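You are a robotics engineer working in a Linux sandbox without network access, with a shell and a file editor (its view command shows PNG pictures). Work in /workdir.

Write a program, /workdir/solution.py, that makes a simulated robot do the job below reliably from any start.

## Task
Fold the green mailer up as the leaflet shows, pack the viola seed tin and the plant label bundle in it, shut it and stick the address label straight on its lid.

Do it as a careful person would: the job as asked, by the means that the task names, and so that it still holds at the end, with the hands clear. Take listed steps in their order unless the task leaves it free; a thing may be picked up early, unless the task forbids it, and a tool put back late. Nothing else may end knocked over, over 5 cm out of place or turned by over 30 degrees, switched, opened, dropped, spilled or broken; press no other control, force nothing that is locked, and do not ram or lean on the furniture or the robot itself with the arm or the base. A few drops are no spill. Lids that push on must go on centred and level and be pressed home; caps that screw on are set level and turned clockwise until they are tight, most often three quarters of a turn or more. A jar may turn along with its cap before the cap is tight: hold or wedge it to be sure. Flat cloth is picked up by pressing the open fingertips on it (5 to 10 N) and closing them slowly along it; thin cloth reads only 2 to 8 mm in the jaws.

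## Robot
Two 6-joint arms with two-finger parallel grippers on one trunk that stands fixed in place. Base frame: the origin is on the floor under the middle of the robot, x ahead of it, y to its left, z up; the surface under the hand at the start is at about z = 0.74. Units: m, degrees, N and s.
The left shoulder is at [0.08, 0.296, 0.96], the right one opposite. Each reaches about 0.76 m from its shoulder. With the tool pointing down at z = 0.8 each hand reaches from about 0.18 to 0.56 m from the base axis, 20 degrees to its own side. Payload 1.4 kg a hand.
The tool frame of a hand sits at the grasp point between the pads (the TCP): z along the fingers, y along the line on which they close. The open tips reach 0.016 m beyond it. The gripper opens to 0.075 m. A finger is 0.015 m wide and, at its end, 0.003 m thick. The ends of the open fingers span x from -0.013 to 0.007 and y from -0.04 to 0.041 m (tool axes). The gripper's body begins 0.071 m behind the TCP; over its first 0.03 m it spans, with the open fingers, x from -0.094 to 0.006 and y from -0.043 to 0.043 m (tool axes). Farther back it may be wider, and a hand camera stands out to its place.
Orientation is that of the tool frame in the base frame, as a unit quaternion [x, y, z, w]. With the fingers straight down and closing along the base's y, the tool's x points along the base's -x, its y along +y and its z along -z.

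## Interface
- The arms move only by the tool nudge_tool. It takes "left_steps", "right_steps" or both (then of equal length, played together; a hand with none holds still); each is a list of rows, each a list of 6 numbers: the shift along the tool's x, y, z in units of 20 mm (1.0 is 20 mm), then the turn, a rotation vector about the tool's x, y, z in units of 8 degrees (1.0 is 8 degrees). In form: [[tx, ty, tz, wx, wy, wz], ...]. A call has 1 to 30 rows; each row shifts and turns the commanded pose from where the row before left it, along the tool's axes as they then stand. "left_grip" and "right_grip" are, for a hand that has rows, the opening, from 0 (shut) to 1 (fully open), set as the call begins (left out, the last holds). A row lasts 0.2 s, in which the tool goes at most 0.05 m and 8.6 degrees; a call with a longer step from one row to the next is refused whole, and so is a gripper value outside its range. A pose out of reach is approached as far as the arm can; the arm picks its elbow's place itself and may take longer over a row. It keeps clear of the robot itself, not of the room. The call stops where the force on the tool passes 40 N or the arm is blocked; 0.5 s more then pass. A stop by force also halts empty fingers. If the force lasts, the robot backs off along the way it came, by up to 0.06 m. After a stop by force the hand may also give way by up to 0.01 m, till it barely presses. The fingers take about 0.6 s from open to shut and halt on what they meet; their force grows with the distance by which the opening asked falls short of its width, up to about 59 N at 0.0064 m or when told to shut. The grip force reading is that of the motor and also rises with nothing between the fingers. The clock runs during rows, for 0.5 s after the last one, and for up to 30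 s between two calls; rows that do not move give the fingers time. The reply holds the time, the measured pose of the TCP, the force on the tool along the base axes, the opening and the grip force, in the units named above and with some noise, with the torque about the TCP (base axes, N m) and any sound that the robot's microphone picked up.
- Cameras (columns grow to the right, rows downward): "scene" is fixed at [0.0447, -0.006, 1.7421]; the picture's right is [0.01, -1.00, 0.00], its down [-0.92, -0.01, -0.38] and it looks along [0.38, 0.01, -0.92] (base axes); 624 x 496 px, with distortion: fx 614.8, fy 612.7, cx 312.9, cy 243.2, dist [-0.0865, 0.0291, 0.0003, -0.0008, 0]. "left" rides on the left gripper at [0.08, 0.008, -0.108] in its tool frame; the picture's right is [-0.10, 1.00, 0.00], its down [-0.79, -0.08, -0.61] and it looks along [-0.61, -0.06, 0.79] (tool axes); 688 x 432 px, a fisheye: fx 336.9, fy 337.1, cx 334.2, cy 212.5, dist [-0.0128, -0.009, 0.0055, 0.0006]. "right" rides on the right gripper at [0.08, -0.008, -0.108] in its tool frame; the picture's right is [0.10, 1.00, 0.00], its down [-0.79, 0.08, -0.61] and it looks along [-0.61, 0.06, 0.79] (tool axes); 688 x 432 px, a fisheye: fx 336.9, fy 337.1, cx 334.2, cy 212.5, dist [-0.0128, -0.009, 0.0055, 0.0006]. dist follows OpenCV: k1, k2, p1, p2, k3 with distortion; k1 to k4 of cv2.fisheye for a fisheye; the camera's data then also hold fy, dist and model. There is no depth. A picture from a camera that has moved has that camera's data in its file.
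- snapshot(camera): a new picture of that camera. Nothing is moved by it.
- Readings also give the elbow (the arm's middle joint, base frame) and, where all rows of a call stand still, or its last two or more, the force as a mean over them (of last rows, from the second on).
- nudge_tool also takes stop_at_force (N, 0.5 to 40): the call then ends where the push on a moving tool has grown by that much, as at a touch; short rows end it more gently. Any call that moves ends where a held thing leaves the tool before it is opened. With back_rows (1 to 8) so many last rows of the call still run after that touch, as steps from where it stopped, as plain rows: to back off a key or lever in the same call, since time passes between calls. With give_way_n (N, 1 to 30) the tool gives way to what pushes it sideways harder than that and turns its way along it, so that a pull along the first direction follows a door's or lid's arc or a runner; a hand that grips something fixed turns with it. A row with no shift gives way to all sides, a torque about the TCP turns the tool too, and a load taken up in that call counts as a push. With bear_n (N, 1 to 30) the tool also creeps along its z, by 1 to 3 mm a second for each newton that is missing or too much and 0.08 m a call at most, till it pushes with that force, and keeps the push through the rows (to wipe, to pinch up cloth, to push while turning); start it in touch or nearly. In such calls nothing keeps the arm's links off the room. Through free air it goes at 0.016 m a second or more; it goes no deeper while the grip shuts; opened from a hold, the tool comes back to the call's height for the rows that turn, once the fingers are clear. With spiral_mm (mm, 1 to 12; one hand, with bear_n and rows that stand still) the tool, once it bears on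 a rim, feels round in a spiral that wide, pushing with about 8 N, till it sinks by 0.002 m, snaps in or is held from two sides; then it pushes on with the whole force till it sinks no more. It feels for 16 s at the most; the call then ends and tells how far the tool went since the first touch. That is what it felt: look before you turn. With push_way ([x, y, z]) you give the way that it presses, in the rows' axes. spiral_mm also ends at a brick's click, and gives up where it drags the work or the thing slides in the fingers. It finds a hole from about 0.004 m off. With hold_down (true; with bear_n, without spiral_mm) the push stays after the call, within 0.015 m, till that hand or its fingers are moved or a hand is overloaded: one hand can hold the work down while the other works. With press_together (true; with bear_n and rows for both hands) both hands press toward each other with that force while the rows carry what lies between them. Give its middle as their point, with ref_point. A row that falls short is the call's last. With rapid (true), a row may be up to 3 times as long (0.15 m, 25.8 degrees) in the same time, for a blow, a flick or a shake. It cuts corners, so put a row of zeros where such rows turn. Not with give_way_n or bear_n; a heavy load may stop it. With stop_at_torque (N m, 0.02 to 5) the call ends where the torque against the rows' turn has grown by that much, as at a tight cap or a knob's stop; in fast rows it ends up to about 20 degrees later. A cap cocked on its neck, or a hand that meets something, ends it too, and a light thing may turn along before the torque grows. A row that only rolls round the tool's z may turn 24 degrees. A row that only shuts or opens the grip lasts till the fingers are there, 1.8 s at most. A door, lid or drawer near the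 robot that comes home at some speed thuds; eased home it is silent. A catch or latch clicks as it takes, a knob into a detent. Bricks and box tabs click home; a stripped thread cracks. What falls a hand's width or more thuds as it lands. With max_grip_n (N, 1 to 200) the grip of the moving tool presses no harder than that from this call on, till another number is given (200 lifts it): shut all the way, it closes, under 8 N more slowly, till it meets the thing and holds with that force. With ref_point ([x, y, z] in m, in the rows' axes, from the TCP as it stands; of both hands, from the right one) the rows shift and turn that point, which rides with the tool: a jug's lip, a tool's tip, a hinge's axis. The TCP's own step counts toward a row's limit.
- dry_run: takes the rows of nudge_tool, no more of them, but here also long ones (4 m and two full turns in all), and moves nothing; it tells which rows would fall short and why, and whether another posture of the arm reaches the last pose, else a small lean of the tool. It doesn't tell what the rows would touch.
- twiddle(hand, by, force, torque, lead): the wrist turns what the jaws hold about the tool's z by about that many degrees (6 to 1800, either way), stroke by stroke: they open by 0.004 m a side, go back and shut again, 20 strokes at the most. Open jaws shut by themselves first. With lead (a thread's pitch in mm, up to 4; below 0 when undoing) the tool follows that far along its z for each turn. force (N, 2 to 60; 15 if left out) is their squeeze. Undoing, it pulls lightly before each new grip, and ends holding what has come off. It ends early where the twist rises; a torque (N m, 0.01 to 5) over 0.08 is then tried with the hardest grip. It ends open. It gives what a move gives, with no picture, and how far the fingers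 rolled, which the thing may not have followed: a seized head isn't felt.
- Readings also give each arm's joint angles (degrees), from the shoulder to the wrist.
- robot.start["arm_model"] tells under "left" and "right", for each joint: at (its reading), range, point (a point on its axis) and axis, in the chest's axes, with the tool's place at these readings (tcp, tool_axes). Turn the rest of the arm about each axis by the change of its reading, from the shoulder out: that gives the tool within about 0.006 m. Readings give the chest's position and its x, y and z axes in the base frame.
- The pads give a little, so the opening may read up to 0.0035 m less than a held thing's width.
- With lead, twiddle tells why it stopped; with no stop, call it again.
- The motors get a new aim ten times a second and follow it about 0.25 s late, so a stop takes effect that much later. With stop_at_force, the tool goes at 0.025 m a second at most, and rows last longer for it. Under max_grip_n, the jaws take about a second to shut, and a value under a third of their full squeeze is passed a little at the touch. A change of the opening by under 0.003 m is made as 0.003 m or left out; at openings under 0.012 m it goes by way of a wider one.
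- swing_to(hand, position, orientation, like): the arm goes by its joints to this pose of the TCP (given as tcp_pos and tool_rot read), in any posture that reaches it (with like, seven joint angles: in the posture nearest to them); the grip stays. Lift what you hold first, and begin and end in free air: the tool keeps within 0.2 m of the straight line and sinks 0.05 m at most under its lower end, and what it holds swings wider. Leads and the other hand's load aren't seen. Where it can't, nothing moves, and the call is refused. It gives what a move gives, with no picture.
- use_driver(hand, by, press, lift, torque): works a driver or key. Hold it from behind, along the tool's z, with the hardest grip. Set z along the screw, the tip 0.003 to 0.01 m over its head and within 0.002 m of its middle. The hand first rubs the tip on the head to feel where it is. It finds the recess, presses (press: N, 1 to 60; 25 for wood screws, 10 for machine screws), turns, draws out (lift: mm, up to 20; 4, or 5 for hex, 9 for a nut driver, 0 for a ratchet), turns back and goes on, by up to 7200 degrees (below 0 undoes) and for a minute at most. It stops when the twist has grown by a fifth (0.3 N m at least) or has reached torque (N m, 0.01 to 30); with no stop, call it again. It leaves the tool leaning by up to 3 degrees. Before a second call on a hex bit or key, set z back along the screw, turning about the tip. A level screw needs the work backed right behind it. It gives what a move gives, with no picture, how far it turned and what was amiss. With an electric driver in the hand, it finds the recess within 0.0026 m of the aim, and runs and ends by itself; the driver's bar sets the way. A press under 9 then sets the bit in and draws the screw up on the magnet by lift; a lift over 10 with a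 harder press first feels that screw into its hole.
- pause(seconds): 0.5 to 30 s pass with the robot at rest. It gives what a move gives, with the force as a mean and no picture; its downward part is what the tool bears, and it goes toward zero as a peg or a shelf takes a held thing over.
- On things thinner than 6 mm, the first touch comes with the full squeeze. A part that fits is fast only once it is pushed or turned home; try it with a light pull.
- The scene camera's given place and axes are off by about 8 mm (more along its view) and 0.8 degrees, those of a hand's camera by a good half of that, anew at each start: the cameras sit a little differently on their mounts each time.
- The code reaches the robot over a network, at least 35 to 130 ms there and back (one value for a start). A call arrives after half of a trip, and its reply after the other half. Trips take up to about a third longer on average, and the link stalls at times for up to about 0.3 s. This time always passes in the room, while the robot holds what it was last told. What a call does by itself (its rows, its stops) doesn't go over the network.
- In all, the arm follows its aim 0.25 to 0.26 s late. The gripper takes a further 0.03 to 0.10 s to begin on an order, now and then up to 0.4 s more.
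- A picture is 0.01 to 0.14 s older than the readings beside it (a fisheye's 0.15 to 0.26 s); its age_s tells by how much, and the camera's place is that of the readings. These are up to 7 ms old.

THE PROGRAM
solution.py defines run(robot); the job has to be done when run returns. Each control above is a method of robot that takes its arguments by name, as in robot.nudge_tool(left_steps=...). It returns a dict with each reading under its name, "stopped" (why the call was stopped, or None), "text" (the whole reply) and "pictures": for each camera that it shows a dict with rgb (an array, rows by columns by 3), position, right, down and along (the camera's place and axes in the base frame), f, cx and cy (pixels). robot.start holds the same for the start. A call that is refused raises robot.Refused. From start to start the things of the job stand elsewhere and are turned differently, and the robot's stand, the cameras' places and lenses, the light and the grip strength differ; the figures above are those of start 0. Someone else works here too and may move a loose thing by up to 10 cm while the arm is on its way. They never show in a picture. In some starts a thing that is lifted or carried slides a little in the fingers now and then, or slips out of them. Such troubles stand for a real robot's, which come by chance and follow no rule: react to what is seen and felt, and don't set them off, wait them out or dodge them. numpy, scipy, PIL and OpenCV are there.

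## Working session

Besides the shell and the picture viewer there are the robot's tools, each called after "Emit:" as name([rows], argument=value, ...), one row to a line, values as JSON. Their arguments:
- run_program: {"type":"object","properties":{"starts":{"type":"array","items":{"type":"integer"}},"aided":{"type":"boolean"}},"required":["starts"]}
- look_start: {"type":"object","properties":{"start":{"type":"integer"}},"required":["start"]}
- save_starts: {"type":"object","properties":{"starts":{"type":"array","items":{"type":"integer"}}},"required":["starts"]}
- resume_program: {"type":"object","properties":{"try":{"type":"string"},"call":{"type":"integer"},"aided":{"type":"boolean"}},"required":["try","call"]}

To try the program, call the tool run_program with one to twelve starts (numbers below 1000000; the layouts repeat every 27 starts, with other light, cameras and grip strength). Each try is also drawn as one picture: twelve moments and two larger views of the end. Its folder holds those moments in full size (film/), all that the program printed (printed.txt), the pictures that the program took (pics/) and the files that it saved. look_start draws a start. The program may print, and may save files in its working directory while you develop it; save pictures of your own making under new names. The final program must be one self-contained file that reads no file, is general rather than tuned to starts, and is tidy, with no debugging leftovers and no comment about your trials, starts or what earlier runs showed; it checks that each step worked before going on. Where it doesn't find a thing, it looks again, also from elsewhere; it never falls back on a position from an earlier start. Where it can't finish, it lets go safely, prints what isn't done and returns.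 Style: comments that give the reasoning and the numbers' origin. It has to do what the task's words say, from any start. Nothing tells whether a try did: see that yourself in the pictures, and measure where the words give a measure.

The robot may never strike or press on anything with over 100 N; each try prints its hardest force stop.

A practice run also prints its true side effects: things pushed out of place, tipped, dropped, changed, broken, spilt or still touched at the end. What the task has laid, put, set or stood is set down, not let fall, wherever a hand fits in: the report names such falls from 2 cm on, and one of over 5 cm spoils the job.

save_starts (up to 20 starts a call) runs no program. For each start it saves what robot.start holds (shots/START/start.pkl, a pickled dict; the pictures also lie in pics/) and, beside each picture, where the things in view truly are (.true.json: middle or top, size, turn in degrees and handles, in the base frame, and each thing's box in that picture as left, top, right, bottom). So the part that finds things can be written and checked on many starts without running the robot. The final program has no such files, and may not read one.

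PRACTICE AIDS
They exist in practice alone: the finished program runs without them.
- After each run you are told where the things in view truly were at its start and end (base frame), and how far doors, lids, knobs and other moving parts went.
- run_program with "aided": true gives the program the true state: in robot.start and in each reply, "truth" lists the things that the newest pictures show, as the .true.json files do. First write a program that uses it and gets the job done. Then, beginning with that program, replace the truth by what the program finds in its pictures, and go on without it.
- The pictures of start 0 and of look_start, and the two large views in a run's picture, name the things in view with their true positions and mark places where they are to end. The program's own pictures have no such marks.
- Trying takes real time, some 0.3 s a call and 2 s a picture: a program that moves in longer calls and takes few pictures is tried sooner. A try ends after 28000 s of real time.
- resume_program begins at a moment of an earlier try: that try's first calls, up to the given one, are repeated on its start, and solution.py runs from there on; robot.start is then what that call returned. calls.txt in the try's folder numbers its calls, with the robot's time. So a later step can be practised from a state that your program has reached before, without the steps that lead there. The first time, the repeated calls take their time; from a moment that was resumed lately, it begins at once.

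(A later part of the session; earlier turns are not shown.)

```bash
cd /workdir; cat lib0.py; cat lib1.py
```

```text
import numpy as np, pickle, os, cv2, json
from scipy.spatial.transform import Rotation as Rot
A=np.array
def unit(v): v=A(v,float); return v/np.linalg.norm(v)
def rv(v): return Rot.from_rotvec(v).as_matrix()
def rotd(axis,deg): return rv(unit(axis)*np.radians(deg))
def logR(R): return Rot.from_matrix(R).as_rotvec()
DOWN=np.diag([-1.,1,-1])
def frame(z,y=None,x=None):
    z=unit(z)
    if y is not None:
        y=A(y,float); y=unit(y-z*(y@z)); x=np.cross(y,z)
    else:
        x=A(x,float); x=unit(x-z*(x@z)); y=np.cross(z,x)
    return np.stack([x,y,z],1)
JJ=[0,1,3,4,5,6]
class Kin:
    def __init__(s,m,chest=(0,0,0.9602)):
        s.q0=np.radians(A(m['at']))[JJ]; s.lim=np.radians(A(m['range']))[JJ]
        s.pt=A(m['point'])[JJ]+A(chest); s.ax=A([unit(a) for a in A(m['axis'])[JJ]])
        s.p0=A(m['tcp'])+A(chest); s.R0=Rot.from_matrix(A(m['tool_axes']).T).as_matrix()
    def fk(s,q,jac=False):
        R=np.eye(3);t=np.zeros(3);P=[];W=[]
        for i in range(6):
            P.append(R@s.pt[i]+t);W.append(R@s.ax[i])
            a=s.ax[i];th=q[i]-s.q0[i]
            K=A([[0,-a[2],a[1]],[a[2],0,-a[0]],[-a[1],a[0],0]])
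            Ri=np.eye(3)+np.sin(th)*K+(1-np.cos(th))*K@K
            t=t+R@(s.pt[i]-Ri@s.pt[i]);R=R@Ri
        p=R@s.p0+t;Rt=R@s.R0
        if not jac: return p,Rt
        P=A(P);W=A(W)
        return p,Rt,np.vstack([np.cross(W,p-P).T,W.T]),P
    def ik(s,p,R,q=None,it=60,margin=0.0):
        q=A(s.q0 if q is None else q,float)
        lo=s.lim[:,0]+margin;hi=s.lim[:,1]-margin
        for _ in range(it):
            pp,RR,J,_P=s.fk(q,True)
            e=np.r_[p-pp,0.2*logR(R@RR.T)]
            if np.abs(e).max()<1e-5: break
            J=J.copy();J[3:]*=0.2
            dq=np.linalg.solve(J.T@J+1e-5*np.eye(6),J.T@e)
            dq*=min(1,0.4/np.abs(dq).max())
            q=np.clip(q+dq,lo,hi)
        return q,np.linalg.norm(e)
def project(cam,P):
    P=np.atleast_2d(P)-cam['position']
    x=P@cam['right'];y=P@cam['down'];z=P@cam['along']
    d=cam.get('dist',[0]*5)
    if cam.get('model')=='fisheye':
        r=np.hypot(x,y)+1e-12;th=np.arctan2(r,z)
        td=th*(1+d[0]*th**2+d[1]*th**4+d[2]*th**6+d[3]*th**8)
        u,v=x/r*td,y/r*td
    else:
        a,b=x/z,y/z;r2=a*a+b*b;k=1+d[0]*r2+d[1]*r2**2+d[4]*r2**3
        u=a*k+2*d[2]*a*b+d[3]*(r2+2*a*a);v=b*k+d[2]*(r2+2*b*b)+2*d[3]*a*b
    return np.stack([cam['f']*u+cam['cx'],cam.get('fy',cam['f'])*v+cam['cy']],-1)
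class Bot:
    def __init__(s,robot):
        s.robot=robot; s.r=robot.start; s.n=0; s.logs=[]; s.T={}
        s.cmd={h:s.pose(h) for h in ('left','right')}
        s.f=open('log.txt','w'); s.upd(robot.start)
    def say(s,*a): print(*a,file=s.f,flush=True)
    def upd(s,r):
        for t in r.get('truth',[]): s.T[t['name']]=t
    def pose(s,h): return A(s.r[h+'_tcp_pos']),Rot.from_quat(s.r[h+'_tool_rot']).as_matrix()
    def call(s,name,**k):
        r=getattr(s.robot,name)(**k); s.n+=1; s.upd(r)
        if 'left_tcp_pos' in r: s.r=r
        s.logs.append((name,k,r,dict(s.cmd),s.r)); return r
    def snap(s,c): return s.call('snapshot',camera=c)['pictures'][c]
    def swing(s,h,p,R):
        s.cmd[h]=(A(p,float),R)
        return s.call('swing_to',hand=h,position=[float(x) for x in p],orientation=Rot.from_matrix(R).as_quat().tolist())
    def rows(s,h,path,step=0.03,deg=8):
        p,R=s.cmd[h];out=[]
        for p1,R1 in path:
            w=logR(R.T@R1);n=max(1,int(np.ceil(max(np.linalg.norm(p1-p)/step,np.degrees(np.linalg.norm(w))/deg)-1e-9)))
            d=(p1-p)/n
            for i in range(n):
                out.append(np.r_[R.T@d/0.02,np.degrees(w/n)/8].tolist());R=R@rv(w/n)
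            p,R=A(p1,float),R1
        s.cmd[h]=(p,R);return out
    def go(s,h,path,grip=None,step=0.03,deg=8,still=0,**k):
        rows=s.rows(h,path,step,deg)+[[0]*6]*still
        for i in range(0,len(rows),30):
            kk=dict(k);kk[h+'_steps']=rows[i:i+30]
            if grip is not None: kk[h+'_grip']=grip
            r=s.call('nudge_tool',**kk)
            if r['stopped']: break
        return r
    def rep(s,h,tag=''):
        p,R=s.pose(h);c,C=s.cmd[h]
        s.say(s.n,tag,h,'p',np.round(p*1000,1),'p-cmd',np.round((p-c)*1000,1),'rot',np.round(np.degrees(logR(R@C.T)),1),'F',s.r[h+'_force'],'gap',s.r[h+'_finger_gap'],s.r['stopped'] or '')
    def dump(s): pickle.dump(s.logs,open('logs.pkl','wb'))
from lib0 import *
import copy
np.set_printoptions(suppress=True,linewidth=200,precision=2)
TIP=A([-0.003,0,0.016])
def fric(T,q):
    p,R,J,P=T.fk(q,True);g=sum(np.cross(x-P[1],[0,0,-9.8])@J[3:,1] for x in(P[2],P[3],p-0.1*R[:,2]-0.044*R[:,0]))
    return np.radians([0.29,0.125*abs(g),0.62,0.68,0.56,0.45])
KP=A([75,75,75,19,12,9.])*0.85
SHORT={'left':'L','right':'R'}
def calibrated(K,x):
    T=copy.deepcopy(K);Rb=rv(x[15:18]);o=K.pt[0]
    T.q0=K.q0-x[:6];T.pt=(K.pt-o)@Rb.T+o+x[12:15];T.ax=K.ax@Rb.T;T.p0=Rb@(K.p0-o)+o+x[12:15];T.R0=Rb@K.R0
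    return T
class Arm:
    def __init__(s,name,model,x):
        s.name=name;s.K=Kin(model);s.T=calibrated(s.K,x);s.x=x;s.dir=np.zeros(6)
    def read(s,r):
        s.rp=A(r[s.name+'_tcp_pos']);s.rR=Rot.from_quat(r[s.name+'_tool_rot']).as_matrix()
        s.q=s.K.ik(s.rp,s.rR,np.radians(A(r[s.name+'_joint angles'])[JJ]))[0]
        s.p,s.R=s.T.fk(s.q);s.F=A(r[s.name+'_force']);s.gap=r[s.name+'_finger_gap']
class Bot1:
    """poses are (tip point in mm, rotation) in the mailer frame M"""
    def __init__(s,robot,start=18,ck=None):
        s.robot=robot;s.logs=[];s.n=0;s.T={};s.f=open('log.txt','w');s.r=robot.start
        if ck:
            d=pickle.load(open(ck,'rb'));s.arm=d['arm'];s.M=d['M'];s.n=d['n'];s.an=d.get('an',{})
        else:
            C=pickle.load(open(f'/workdir/v/C{start}.pkl','rb'))
            s.arm={h:Arm(h,robot.start['arm_model'][h],C[h]) for h in C}
            for a in s.arm.values(): a.read(s.r);a.cmd=(a.rp,a.rR);a.qt=a.q.copy();a.aim=(a.p,a.R)
            s.M=(A([0.361,0.026,0.740]),rotd([0,0,1],10.25))
        s.upd(s.r)
    def ck(s,name):
        pickle.dump(dict(arm=s.arm,M=s.M,n=s.n,an=getattr(s,'an',{})),open(f'/workdir/v/{os.path.basename(os.getcwd())[:3]}{name}.ck','wb'));s.say('checkpoint',name,'call',s.n)
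    def say(s,*a): print(*a,file=s.f,flush=True)
    def upd(s,r):
        if 'truth' in r:
            s.fresh={t['name'] for t in r['truth']}
            for t in r['truth']: s.T[t['name']]=t
    def call(s,name,**k):
        r=getattr(s.robot,name)(**k);s.n+=1;s.upd(r)
        if 'left_tcp_pos' in r:
            s.r=r
            for a in s.arm.values(): a.read(r)
            for l in r['text'].split('\n'):
                if any(w in l for w in('sound','hear','reach','short','stopped','click','leant','thud')): s.say('  !',s.n,l[:260])
        s.logs.append((name,k,r,{h:a.cmd for h,a in s.arm.items()},s.r));return r
    def snap(s,c): return s.call('snapshot',camera=c)['pictures'][c]
    def W(s,p,R,tip=TIP):
        R=s.M[1]@R;return s.M[0]+s.M[1]@(A(p,float)/1000)-R@tip,R
    def L(s,p,R,tip=TIP): return s.M[1].T@(p+R@tip-s.M[0])*1000,s.M[1].T@R
    def now(s,h,tip=TIP): return s.L(s.arm[h].p,s.arm[h].R,tip)
    def aim(s,h,tip=TIP): return s.L(*s.arm[h].aim,tip)
    def swing(s,h,p,R,tip=TIP):
        a=s.arm[h];a.aim=s.W(p,R,tip);q,e=a.T.ik(*a.aim,a.q)
        if e>1e-3: s.say('unreachable',h,p,e)
        a.cmd=a.K.fk(q);a.qt=q;a.dir[:]=0;a.push=np.zeros(3)
        return s.call('swing_to',hand=h,position=a.cmd[0].tolist(),orientation=Rot.from_matrix(a.cmd[1]).as_quat().tolist())
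    def plan(s,h,path,step,tip,ff):
        a=s.arm[h];out=[];p0,R0=s.aim(h,tip);F0=getattr(a,'push',np.zeros(3))
        for w in path:
            w=tuple(w)+(None,)*3
            p1=p0 if w[0] is None else A(w[0],float);R1=R0 if w[1] is None else w[1];F1=F0 if w[2] is None else A(w[2],float)*np.ones(3)
            v=logR(R0.T@R1);n=w[3] or max(1,int(np.ceil(max(np.linalg.norm(p1-p0)/step,np.degrees(np.linalg.norm(v))/6,np.linalg.norm(F1-F0)/5)-1e-9)))
            for i in range(1,n+1):
                a.aim=s.W(p0+(p1-p0)*i/n,R0@rv(v*i/n),tip);q,e=a.T.ik(*a.aim,a.qt,margin=0.02)
                if e>2e-3 and not getattr(s,'warned',0)==s.n: s.warned=s.n;s.say('  unreachable',h,np.round(p1),round(e,4),np.round(np.degrees(q)))
                if e>3e-2: s.dump();raise SystemExit
                a.dir=np.clip(a.dir+(q-a.qt)/np.radians(0.15),-1,1);a.qt=q
                F=s.M[1]@(F0+(F1-F0)*i/n);_,R,J,_=a.T.fk(q,True);tau=J.T@np.r_[F,np.cross(R@tip,F)]
                out.append(a.K.fk(np.clip(q+ff*fric(a.T,q)*a.dir+tau/KP,a.K.lim[:,0]+0.01,a.K.lim[:,1]-0.01)))
            p0,R0,F0=p1,R1,F1
        a.push=F0
        return out
    def go(s,step=20,still=0,tip=TIP,ff=1.0,**k):
        P={h:s.plan(h,k.pop(h),step,tip,ff) for h in('left','right') if h in k}
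        n=max(len(p) for p in P.values())
        T=[{h:(P[h][min(i,len(P[h])-1)] if P[h] else s.arm[h].cmd) for h in P} for i in range(n)];T+=[T[-1]]*still
        import re
        for attempt in range(12):
            rows={h:[] for h in T[0]};idx=[];cmds=[];cur={h:s.arm[h].cmd for h in rows}
            for i,tg in enumerate(T):
                m=max(int(max(np.linalg.norm(tg[h][0]-cur[h][0])/0.049,np.degrees(np.linalg.norm(logR(cur[h][1].T@tg[h][1])))/8.5))+1 for h in rows)
                if len(idx)+m>30: break
                for h in rows:
                    p,R=cur[h];w=logR(R.T@tg[h][1])/m;d=(tg[h][0]-p)/m
                    for j in range(m): rows[h].append(np.r_[R.T@d/0.02,np.degrees(w)/8].tolist());R=R@rv(w)
                    cur[h]=tg[h]
                idx+=[i]*m
            r=s.call('nudge_tool',**k,**{h+'_steps':rows[h] for h in rows})
            if r['stopped'] and 'left the tool' in r['text']:
                row=int(re.search(r'row (\d+)',r['text'][r['text'].index('stopped'):]).group(1));T=T[idx[min(row,len(idx))-1]:]
                for h,a in s.arm.items():
                    if h not in T[0]: T=[dict(t,**{h:a.cmd}) for t in T]
                    a.cmd=(a.rp,a.rR)
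                T=[T[0]]+T;k={x:v for x,v in k.items() if not x.endswith('_grip')};continue
            for h in rows: s.arm[h].cmd=cur[h]
            if r['stopped'] or 'out of reach' in r['text']:
                for h in (s.arm if r['stopped'] else rows):
                    a=s.arm[h]
                    if not r['stopped']:
                        try: s.call('swing_to',hand=h,position=a.rp.tolist(),orientation=Rot.from_matrix(a.rR).as_quat().tolist())
                        except Exception as e: s.say('refused',str(e)[:80])
                    a.cmd=(a.rp,a.rR);a.aim=(a.p,a.R);a.qt=a.q.copy();a.push=np.zeros(3);a.dir[:]=0
                break
            T=T[idx[-1]+1:]
            if not T: break
        return r
    def rep(s,h,tag='',tip=TIP):
        p,R=s.now(h,tip);c,C=s.aim(h,tip);a=s.arm[h]
        s.say(s.n,tag,SHORT[h],'p',np.round(p,1),'err',np.round(p-c,1),'rot',np.round(np.degrees(logR(R@C.T)),1),'F',np.round(s.M[1].T@a.F,1),'gap',a.gap)
    def ang(s,tag=''):
        ab=lambda n:''.join(w[0] for w in n.split()[2:])
        m=s.T['green mailer']
        s.say('   ',tag,' '.join(f"{ab(n)}={t['now']:.0f}" for n,t in sorted(s.T.items()) if 'now' in t and n in s.fresh and abs(t['now'])>=1.5),'| M',np.round(s.L(A(m['centre']),np.eye(3),np.zeros(3))[0]),m['yaw'],m['tilt'],'' if 'green mailer' in s.fresh else 'stale')
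    def track(s,quiet=False):
        # refit the mailer frame and unseen angles from the true middles of its panels
        import box
        from scipy.optimize import least_squares
        an=dict(getattr(s,'an',{}));obs={};known=set()
        for n,t in s.T.items():
            if n in s.fresh and n.startswith('green mailer') and 'inside' not in n and 'centre' in t:
                k=''.join(w[0] for w in n.split()[2:])
                if k in box.MID: obs[k]=A(t['centre'])*1000
                if 'now' in t: an[k]=t['now'];known.add(k)
        if len(obs)<2: return s.say('cannot track')
        free=[k for k in box.PAN if k not in known];a0=A([an.get(k,0) for k in free],float)
        def res(x):
            a=dict(an,**dict(zip(free,x[3:])));R=rotd([0,0,1],x[2])
            return np.r_[np.concatenate([R@box.pt(k or None,a,*box.MID[k])+[x[0],x[1],740]-p for k,p in obs.items()]),(x[3:]-a0)*0.01]
        o=least_squares(res,np.r_[s.M[0][:2]*1000,np.degrees(np.arctan2(s.M[1][1,0],s.M[1][0,0])),a0]);x=o.x
        s.an=dict(an,**dict(zip(free,x[3:])));s.M=(A([x[0]/1000,x[1]/1000,0.740]),rotd([0,0,1],x[2]))
        if not quiet: s.say('   track',np.round(x[:3],1),'res',round(np.abs(o.fun).max(),1),' '.join(f"{k}{'~' if k in free else '='}{v:.0f}" for k,v in sorted(s.an.items()) if abs(v)>=1.5))
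    def see(s,tag=''):
        M=s.M;s.track(True);d=M[1].T@(s.M[0]-M[0])*1000;y=np.degrees(logR(M[1].T@s.M[1])[2]);s.M=M
        s.say('   ',tag,' '.join(f"{k}={v:.0f}" for k,v in sorted(s.an.items()) if abs(v)>=1.5),'| d',np.round(d[:2]),round(y,1),'tilt',s.T['green mailer']['tilt'])
    def dump(s): pickle.dump(s.logs,open('logs.pkl','wb'))
def ori(yaw=0,lean=(0,0)):
    """tool down, turned by yaw; fingers then leant to point toward +u by lean[0], toward +v by lean[1] (degrees)"""
    w=np.radians([lean[1],-lean[0],0]);return rv(w)@rotd([0,0,1],yaw)@DOWN
def tilted(az,tilt,roll=0):
    """wrist lies toward azimuth az (0 = +u, 90 = +v, 180 = robot), tilt from vertical; roll 0 = camera underneath"""
    return rotd([0,0,1],az-180)@rotd([0,1,0],-tilt)@DOWN@rotd([0,0,1],-roll)
```

```bash
cd /workdir; cat pipe.py; cat exp/e39.py; cat box.py
```

```text
from lib1 import *
from box import *
MI=np.diag([1.,-1,1]);OTH={'left':'right','right':'left'};SG={'left':1,'right':-1}
def mir(h,path):
    "path written for the left hand -> hand h"
    if h=='left': return path
    out=[]
    for w in path:
        w=list(w)
        for i in (0,2):
            if len(w)>i and w[i] is not None: w[i]=MI@(A(w[i],float)*np.ones(3))
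        if len(w)>1 and w[1] is not None: w[1]=MI@w[1]@MI
        out.append(tuple(w))
    return out
def mgo(b,h,path,tip=TIP,grip=None,**k):
    if grip is not None: k[h+'_grip']=grip
    return b.go(**{h:mir(h,path)},tip=tip*[1,SG[h],1],**k)
def lnow(b,h,tip=TIP):
    p,R=b.now(h,tip*[1,SG[h],1]);return mir(h,[(p,R)])[0]
def look(b,cams=('scene',)):
    f=set()
    for c in cams: b.snap(c);f|=b.fresh
    b.fresh=f;b.track()
def lift(b,h,dz=22,**k):
    p=b.aim(h)[0];b.go(**{h:[(None,None,0),(p+[0,0,dz],)]},**k)
def hold(b,h,p,R,F=14,grip=0.65,via=()):
    p=A(p,float);b.go(**{h:list(via)+[(p+[0,0,22],R)],h+'_grip':grip},max_grip_n=200)
    b.go(**{h:[(p+[0,0,7],),(p-[0,0,2],None,None,3),(None,None,[0,0,-F],5)]});b.rep(h,'hold')
def drag(b,x,y,yaw):
    for it in range(3):
        to=(A([x/1000,y/1000,0.74]),rotd([0,0,1],yaw));P={h:A([0,130*g,0.]) for h,g in SG.items()}
        Q={h:b.L(to[0]+to[1]@P[h]/1000,np.eye(3),np.zeros(3))[0] for h in P}
        if max(np.linalg.norm(Q[h]-P[h]) for h in P)<12: break
        b.go(**{h:[(P[h]+[0,0,40],ori(-20*g,(20,0)))] for h,g in SG.items()},left_grip=0,right_grip=0)
        b.go(**{h:[(P[h]+[0,0,10],),(P[h]+[0,0,2],None,None,2),(None,None,[0,0,-6])] for h in P})
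        b.go(**{h:[(None,None,[0,0,-6]+3.5*unit(Q[h]-P[h])),(Q[h]+[0,0,2],None,None,6),(None,None,None,2),(None,None,[0,0,-4]),(None,None,0),(Q[h]+[0,0,40],)] for h in P})
        look(b)
PAD=A([0.005,0.0375,0.016])
def strut_ear(b,h='left',u=-78):
    R=ori(15,(10,-14));n=h[0]+'fe'
    for it in range(3):
        mgo(b,h,[([u,148,30],R)],PAD,1,max_grip_n=200)
        mgo(b,h,[([u,143,6],),([u,143,-3],None,[0,0,-2],3)],PAD,still=1)
        mgo(b,h,[([u,138,-4],None,[0,-7,-3],3)],PAD)
        def P(a):
            t=np.radians(a);return pt('lfe',{'lfe':a},u,138,0)-[0,0,4],None,7*A([0,-np.cos(t),-np.sin(t)])+1.2*A([0,-np.sin(t),np.cos(t)]),1
        mgo(b,h,[P(a) for a in (5,20,35,50,60)],PAD);b.see('strut')
        mgo(b,h,[(lnow(b,h,PAD)[0]+[0,15,10],None,0),([u,165,70],)],PAD);look(b)
        if b.an[n]>12: return True
def ear_grasp(al,back=0,F=0,flip=1,du=0):
    an={'fw':al};R=panel('fw',an)[1];d=unit([du,.8,.6])
    an['lfe']=np.degrees(np.arctan2(d@R[:,2],d[1]));R=panel('lfe',an)[1]
    return pt('lfe',an,-88,108)+back*d,frame(-d,y=-flip*R[:,2]),A([0,0,-F])
def front_wall(b,h='left'):
    G=ear_grasp;p,R,_=G(0,45)
    mgo(b,h,[(p+[0,10,30],R),(p-[0,0,6],)],grip=0.35)
    mgo(b,h,[(G(0)[0]-[0,0,3],)],still=1,step=10)
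    mgo(b,h,[(None,)],grip=0,max_grip_n=50,still=5);b.rep(h)
    mgo(b,h,[G(x,du=max(0,x-80)/200) for x in np.linspace(0,104,14)[1:]],step=10,still=1);b.rep(h);b.see()
    mgo(b,h,[G(x) for x in np.linspace(90,56,5)])
    mgo(b,h,[(None,),(None,),G(56,55)],grip=0.45);look(b);a0=b.an['fw']
    H=lambda a,back=0:G(a,back,0,-1,-0.15)
    p,R,_=H(a0,55);R0=G(56)[1]
    mgo(b,h,[(p,R0@rotd([0,0,1],-50)),(p,R0@rotd([0,0,1],-100)),(p,R)] if 0 else [(p,R0@rotd([0,0,1],50)),(p,R0@rotd([0,0,1],100)),(p,R)]);b.say(np.degrees(b.arm[h].q))
    mgo(b,h,[H(a0)],still=1,step=10)
    mgo(b,h,[(None,)],grip=0,max_grip_n=50,still=5);b.rep(h)
    mgo(b,h,[H(x) for x in np.linspace(a0,160,14)[1:]],step=10,still=1);b.rep(h);b.snap('scene');b.see();b.say(np.degrees(b.arm[h].q))
    b.call('pause',seconds=20);b.see()
    mgo(b,h,[H(x) for x in np.linspace(160,97,8)[1:]])
    mgo(b,h,[(None,),(None,),H(97,60)],grip=0.6);look(b)
def ear(b,h,name,R,hh,r,top=165,F=2.5):
    an={k:b.an[k] for k in('fw','bw')};su=1 if name=='be' else -1;n='l'+name
    def P(e,f=1,rr=r,off=5):
        an[n]=e;return pt(n,an,su*(53.5+hh),90+rr,-off),R,f*F*panel(n,an)[1][:,2]
    e0=min(0,b.an[h[0]+name]);p=P(e0,0,75,12)[0]
    mgo(b,h,[(p+[0,0,50],R),(p,),P(e0,0,r,12)],grip=0,max_grip_n=200)
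    mgo(b,h,[P(e) for e in np.linspace(10,top,15)],still=1);b.rep(h,name);b.see();b.call('pause',seconds=15)
    mgo(b,h,[P(e,(e-90)/75) for e in np.linspace(top,90,5)]+[(P(80,0,r,25)[0],None,0),(P(80,0,r,25)[0]+[-20*(su>0),30,50],)]);look(b)
def ears(b,h):
    ear(b,h,'fe',ori(0,(0,-22)),25,34,152,2);ear(b,h,'be',ori(0,(38,-25)),25,34,168)
def strut_side(b,h,u=-6):
    R=ori(15,(22,-14))
    for it in range(3):
        mgo(b,h,[([u,200,90],),([u,229,30],R)],PAD,1,max_grip_n=200)
        mgo(b,h,[([u,224,5],),([u,224,-3],None,[0,0,-2],4)],PAD,still=1)
        z=lnow(b,h,PAD)[0][2]
        for F in (7,9,11):
            mgo(b,h,[([u,219,z],None,[0,-F,-1],3)],PAD,still=1);b.rep(h,'edge',PAD*[1,SG[h],1])
            if lnow(b,h,PAD)[0][1]<219: break
        def P(a):
            t=np.radians(a);return pt('liw',{'low':a*.16,'lwt':a*.42,'liw':a*.42},u,219,0)-[0,0,4],None,6*A([0,-np.cos(t),-np.sin(t)])+2.2*A([0,-np.sin(t),np.cos(t)]),1
        mgo(b,h,[P(a) for a in (4,16,30,44,58,72,84)],PAD);b.see('strut')
        mgo(b,h,[(lnow(b,h,PAD)[0]+[0,10,15],None,0),([u,240,90],)],PAD);look(b)
        if b.an[h[0]+'wt']+b.an[h[0]+'iw']>12: return True
def raise_side(b,h):
    def G(a,t,back=0,F=0):
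        an={'low':a,'lwt':t/2,'liw':t/2};R=panel('liw',an)[1];d=R[:,1]
        return pt('liw',an,0,200)+back*d,frame(-d,y=R[:,2]*-1)@rotd([0,1,0],-22),F*panel('low',an)[1][:,2]
    R=G(0,36)[1];low=TIP+[0,0.019*np.sign(-R[2,1]),0]
    mgo(b,h,[([-8,245,30],R),([-8,235,2],),([0,203,1],None,None,3)],low,grip=0.5);b.rep(h,'under',low*[1,SG[h],1]);b.see()
    mgo(b,h,[(G(0,36)[0],None,None,3)],still=1)
    mgo(b,h,[(None,)],grip=0,max_grip_n=30,still=5)
    mgo(b,h,[G(a,np.interp(a,[0,50],[36,15]),0,2) for a in np.linspace(0,94,12)[1:]],still=1);b.rep(h);b.see()
    mgo(b,h,[G(a,15,0,0) for a in (80,65,55)])
    mgo(b,h,[(None,),(None,),G(55,15,50)],grip=0.66,max_grip_n=200);look(b)
def seat_walls(b,h):
    R=ori(0,(15,-20))
    P=lambda a,F=0:(pt('fw',{'fw':a},-53.5-45,62,-5),R,[F,0,0])
    p=P(b.an['fw']-25)[0]
    mgo(b,h,[(p+[0,30,60],R),(p,),P(80,1),P(95,2)],grip=0,still=1);b.rep(h,'fw');b.see()
    mgo(b,h,[(p+[10,0,0],None,0),(p+[0,40,60],),([0,200,110],ori(0,(10,-35)))]);b.snap('scene');b.see()
    R=ori(0,(10,-48))
    P=lambda a,F=0,v=108:(pt('l',{'bw':a},160,v,-8),R,[-F,0,0])
    a=b.an['bw']-14
    mgo(b,h,[P(a,0,175),P(a),P(80,.5),P(97,1)],still=1);b.rep(h,'bw');b.see()
    mgo(b,h,[P(80),P(80,0,175),([0,200,110],)]);look(b)
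G1=A([-0.003,-0.0265,0.016]);O1=A([-0.003,0.0248,0.016])
def roll_side(b,h):
    def S(a,t,r=38,F=2.5,lean=-28):
        an={'low':a,'lwt':t/2,'liw':t/2}
        return pt('liw',an,0,161.2+r,-3),ori(0,(27,lean)),F*panel('liw',an)[1][:,2]
    p=S(44,17)[0]
    mgo(b,h,[(p+[0,45,50],ori(0,(27,-28))),(p+[0,30,-5],),(p+[0,5,-3],)],G1)
    for W in ([S(a,20) for a in (55,70,85,92)],[S(92,t,F=3.5) for t in (35,50,65)],[S(92,t,F=3.5) for t in (80,95)]):
        mgo(b,h,W,G1,still=1);b.rep(h,tip=G1*[1,SG[h],1]);b.see()
    b.snap('scene');b.ck('n')
    for z,lean in ((36,-15),(22,0)):
        mgo(b,h,[([0,95,z],ori(0,(27,lean)),[0,-2,-2],3)],O1,still=1);b.rep(h,tip=O1*[1,SG[h],1]);b.see()
    b.snap('scene');b.ck('o')
    mgo(b,h,[([0,90,20],None,0,4)],grip=0,max_grip_n=30,still=5);b.rep(h);b.snap('scene');b.see()
    mgo(b,h,[(None,),(None,),([-25,90,100],)],grip=0.4);mgo(b,h,[([-20,190,130],)]);look(b)
def wing_grasp(al,back=0,F=0,lid=0,du=-0.1):
    an={'bw':al,'l':lid};R=panel('l',an)[1];d=unit([du,0.8,0.6]);a=np.radians(al)
    an['llw']=np.degrees(np.arctan2(d@R[:,2],d[1]));R=panel('llw',an)[1]
    return pt('llw',an,170,102)+back*d,frame(-d,y=-R[:,2]),F*A([-np.sin(a),0,np.cos(a)])
def seat_back(b,h,to=99):
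    W=lambda a,back=0,F=0:wing_grasp(a,back,F,4,0);a=b.an['bw']
    mgo(b,h,[(W(a,70)[0]+[0,0,10],W(a)[1])],grip=0.55);mgo(b,h,[W(a)],step=12)
    mgo(b,h,[(None,)],grip=0,max_grip_n=22,still=5)
    mgo(b,h,[W(to,0,1.5)],step=6,still=2);b.see('seat')
    mgo(b,h,[W(90)],step=6);mgo(b,h,[(None,),(None,),W(90,70)],grip=0.4);look(b)
def arc(b,h):
    def S(a,t,r=38,F=2.5,lean=-28):
        an={'low':a,'lwt':t/2,'liw':t/2}
        return pt('liw',an,0,161.2+r,-3),ori(0,(27,lean)),F*panel('liw',an)[1][:,2]
    p=S(44,17)[0]
    mgo(b,h,[(p+[0,45,50],ori(0,(27,-28))),(p+[0,30,-5],),(p+[0,5,-3],)],G1,grip=0.66,max_grip_n=200)
    mgo(b,h,[S(a,20) for a in (55,70,85,92)]+[S(92,t,F=3.5) for t in (35,50,65,80,95)],G1,still=1);b.see('arc')

def seat_front(b,h):
    R=ori(0,(15,-20))
    P=lambda a,F=0:(pt('fw',{'fw':a},-53.5-45,62,-5),R,[F,0,0])
    p=P(b.an['fw']-25)[0]
    mgo(b,h,[(p+[0,30,60],R),(p,),P(80,1),P(95,2)],grip=0,still=1);b.see('seat')
    mgo(b,h,[(p+[10,0,0],None,0),(p+[0,40,60],),([-20,200,110],ori(0,(10,-35)))])
def O(g): return A([-0.003,g/2000,0.016])
def fork(b,h):
    c=h[0]
    def st(t): b.track(True);b.say(t,np.round(b.now(h)[0]),[round(float(b.an[k]),1) for k in(c+'ow',c+'wt',c+'iw','bw','fw')],b.arm[h].gap,b.r[h+'_grip_force'])
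    mgo(b,h,[([0,94,48],ori(0,(27,-20)),[0,-1,-3],3)],O(36),grip=36/75,still=1);st('36')
    mgo(b,h,[([0,94,50],ori(0,(27,-12)),[0,-1,-3],3)],O(24),grip=24/75,still=1);st('24')
    for z in (40,25): mgo(b,h,[([0,94,z],ori(0,(27,-4)),[0,-1,-3],3)],O(24),still=1);st('24 down')
    mgo(b,h,[([0,90,25],ori(0,(27,0)),0,3)],grip=0,max_grip_n=7,still=8);st('shut')
    mgo(b,h,[([0,90,12],None,[0,0,-10],4)],still=1);st('down')
    mgo(b,h,[([0,90,20],None,0,3)],grip=0.35,max_grip_n=200,still=2);st('open')
    mgo(b,h,[([-15,90,90],)]);st('out')
import sys; sys.path.insert(0,'/workdir')
from pipe import *
def swap(b,h):
    "h becomes the holder"
    o=OTH[h];lift(b,o);mgo(b,o,[([-10,70,95],),([-30,190,100],ori(0,(10,-22)))])
    p,R=mir(h,[([10,33,3],ori(0,(26,-6)))])[0];hold(b,h,p,R,12,0.55,via=mir(h,[([-30,150,100],ori(0,(26,-6))),([-20,33,90],)]));look(b)
def run(robot):
    b=Bot1(robot,ck='/workdir/v/040j.ck')
    b.go(left=[([-70,190,90],)]);b.go(left=[(None,ori(0,(0,-22)))])
    lift(b,'right');hold(b,'right',[10,-55,3],ori(0,(26,10)));look(b)
    ears(b,'left');b.ck('j');swap(b,'left');ears(b,'right');b.ck('k');h='right'
    seat_front(b,h);look(b);seat_back(b,h);mgo(b,h,[([-10,230,150],)]);b.ck('l')
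    if not strut_side(b,h): return
    raise_side(b,h);b.ck('m')
    if b.an['row']<30: return
    arc(b,h);b.ck('n');fork(b,h);b.ck('p')
    b.dump()
from lib0 import *
# panel: parent, hinge point, direction in which the panel leaves the hinge
PAN={'fw':(None,(-53.5,0),(-1,0)),'bw':(None,(53.5,0),(1,0)),'l':('bw',(114.2,0),(1,0)),'tf':('l',(218.2,0),(1,0))}
for c,g in(('l',1),('r',-1)):
    PAN[c+'fe']=('fw',(0,90*g),(0,g));PAN[c+'be']=('bw',(0,90*g),(0,g));PAN[c+'lw']=('l',(0,81.7*g),(0,g))
    PAN[c+'ow']=(None,(0,93.3*g),(0,g));PAN[c+'wt']=(c+'ow',(0,154.3*g),(0,g));PAN[c+'iw']=(c+'wt',(0,161.2*g),(0,g))
def panel(n,ang):
    if n is None: return np.zeros(3),np.eye(3)
    par,h,d=PAN[n];t,R=panel(par,ang);h=A([*h,1.4]);Q=rotd([d[1],-d[0],0],ang.get(n,0))
    return t+R@(h-Q@h),R@Q
def pt(n,ang,u,v,z=1.4):
    t,R=panel(n,ang);return t+R@A([u,v,z])
def angles(b): return {''.join(w[0] for w in n.split()[2:]):t['now'] for n,t in b.T.items() if 'now' in t}
MID={'':(0,0),'fw':(-83.8,0),'bw':(83.8,0),'l':(166.2,0),'tf':(245.3,0)}
for c,g in(('l',1),('r',-1)):
    for k,(u,v) in dict(fe=(-83.6,114),be=(83.6,114),lw=(166.2,107.7),ow=(0,123.8),wt=(0,157.7),iw=(0,191)).items(): MID[c+k]=(u,g*v)
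```

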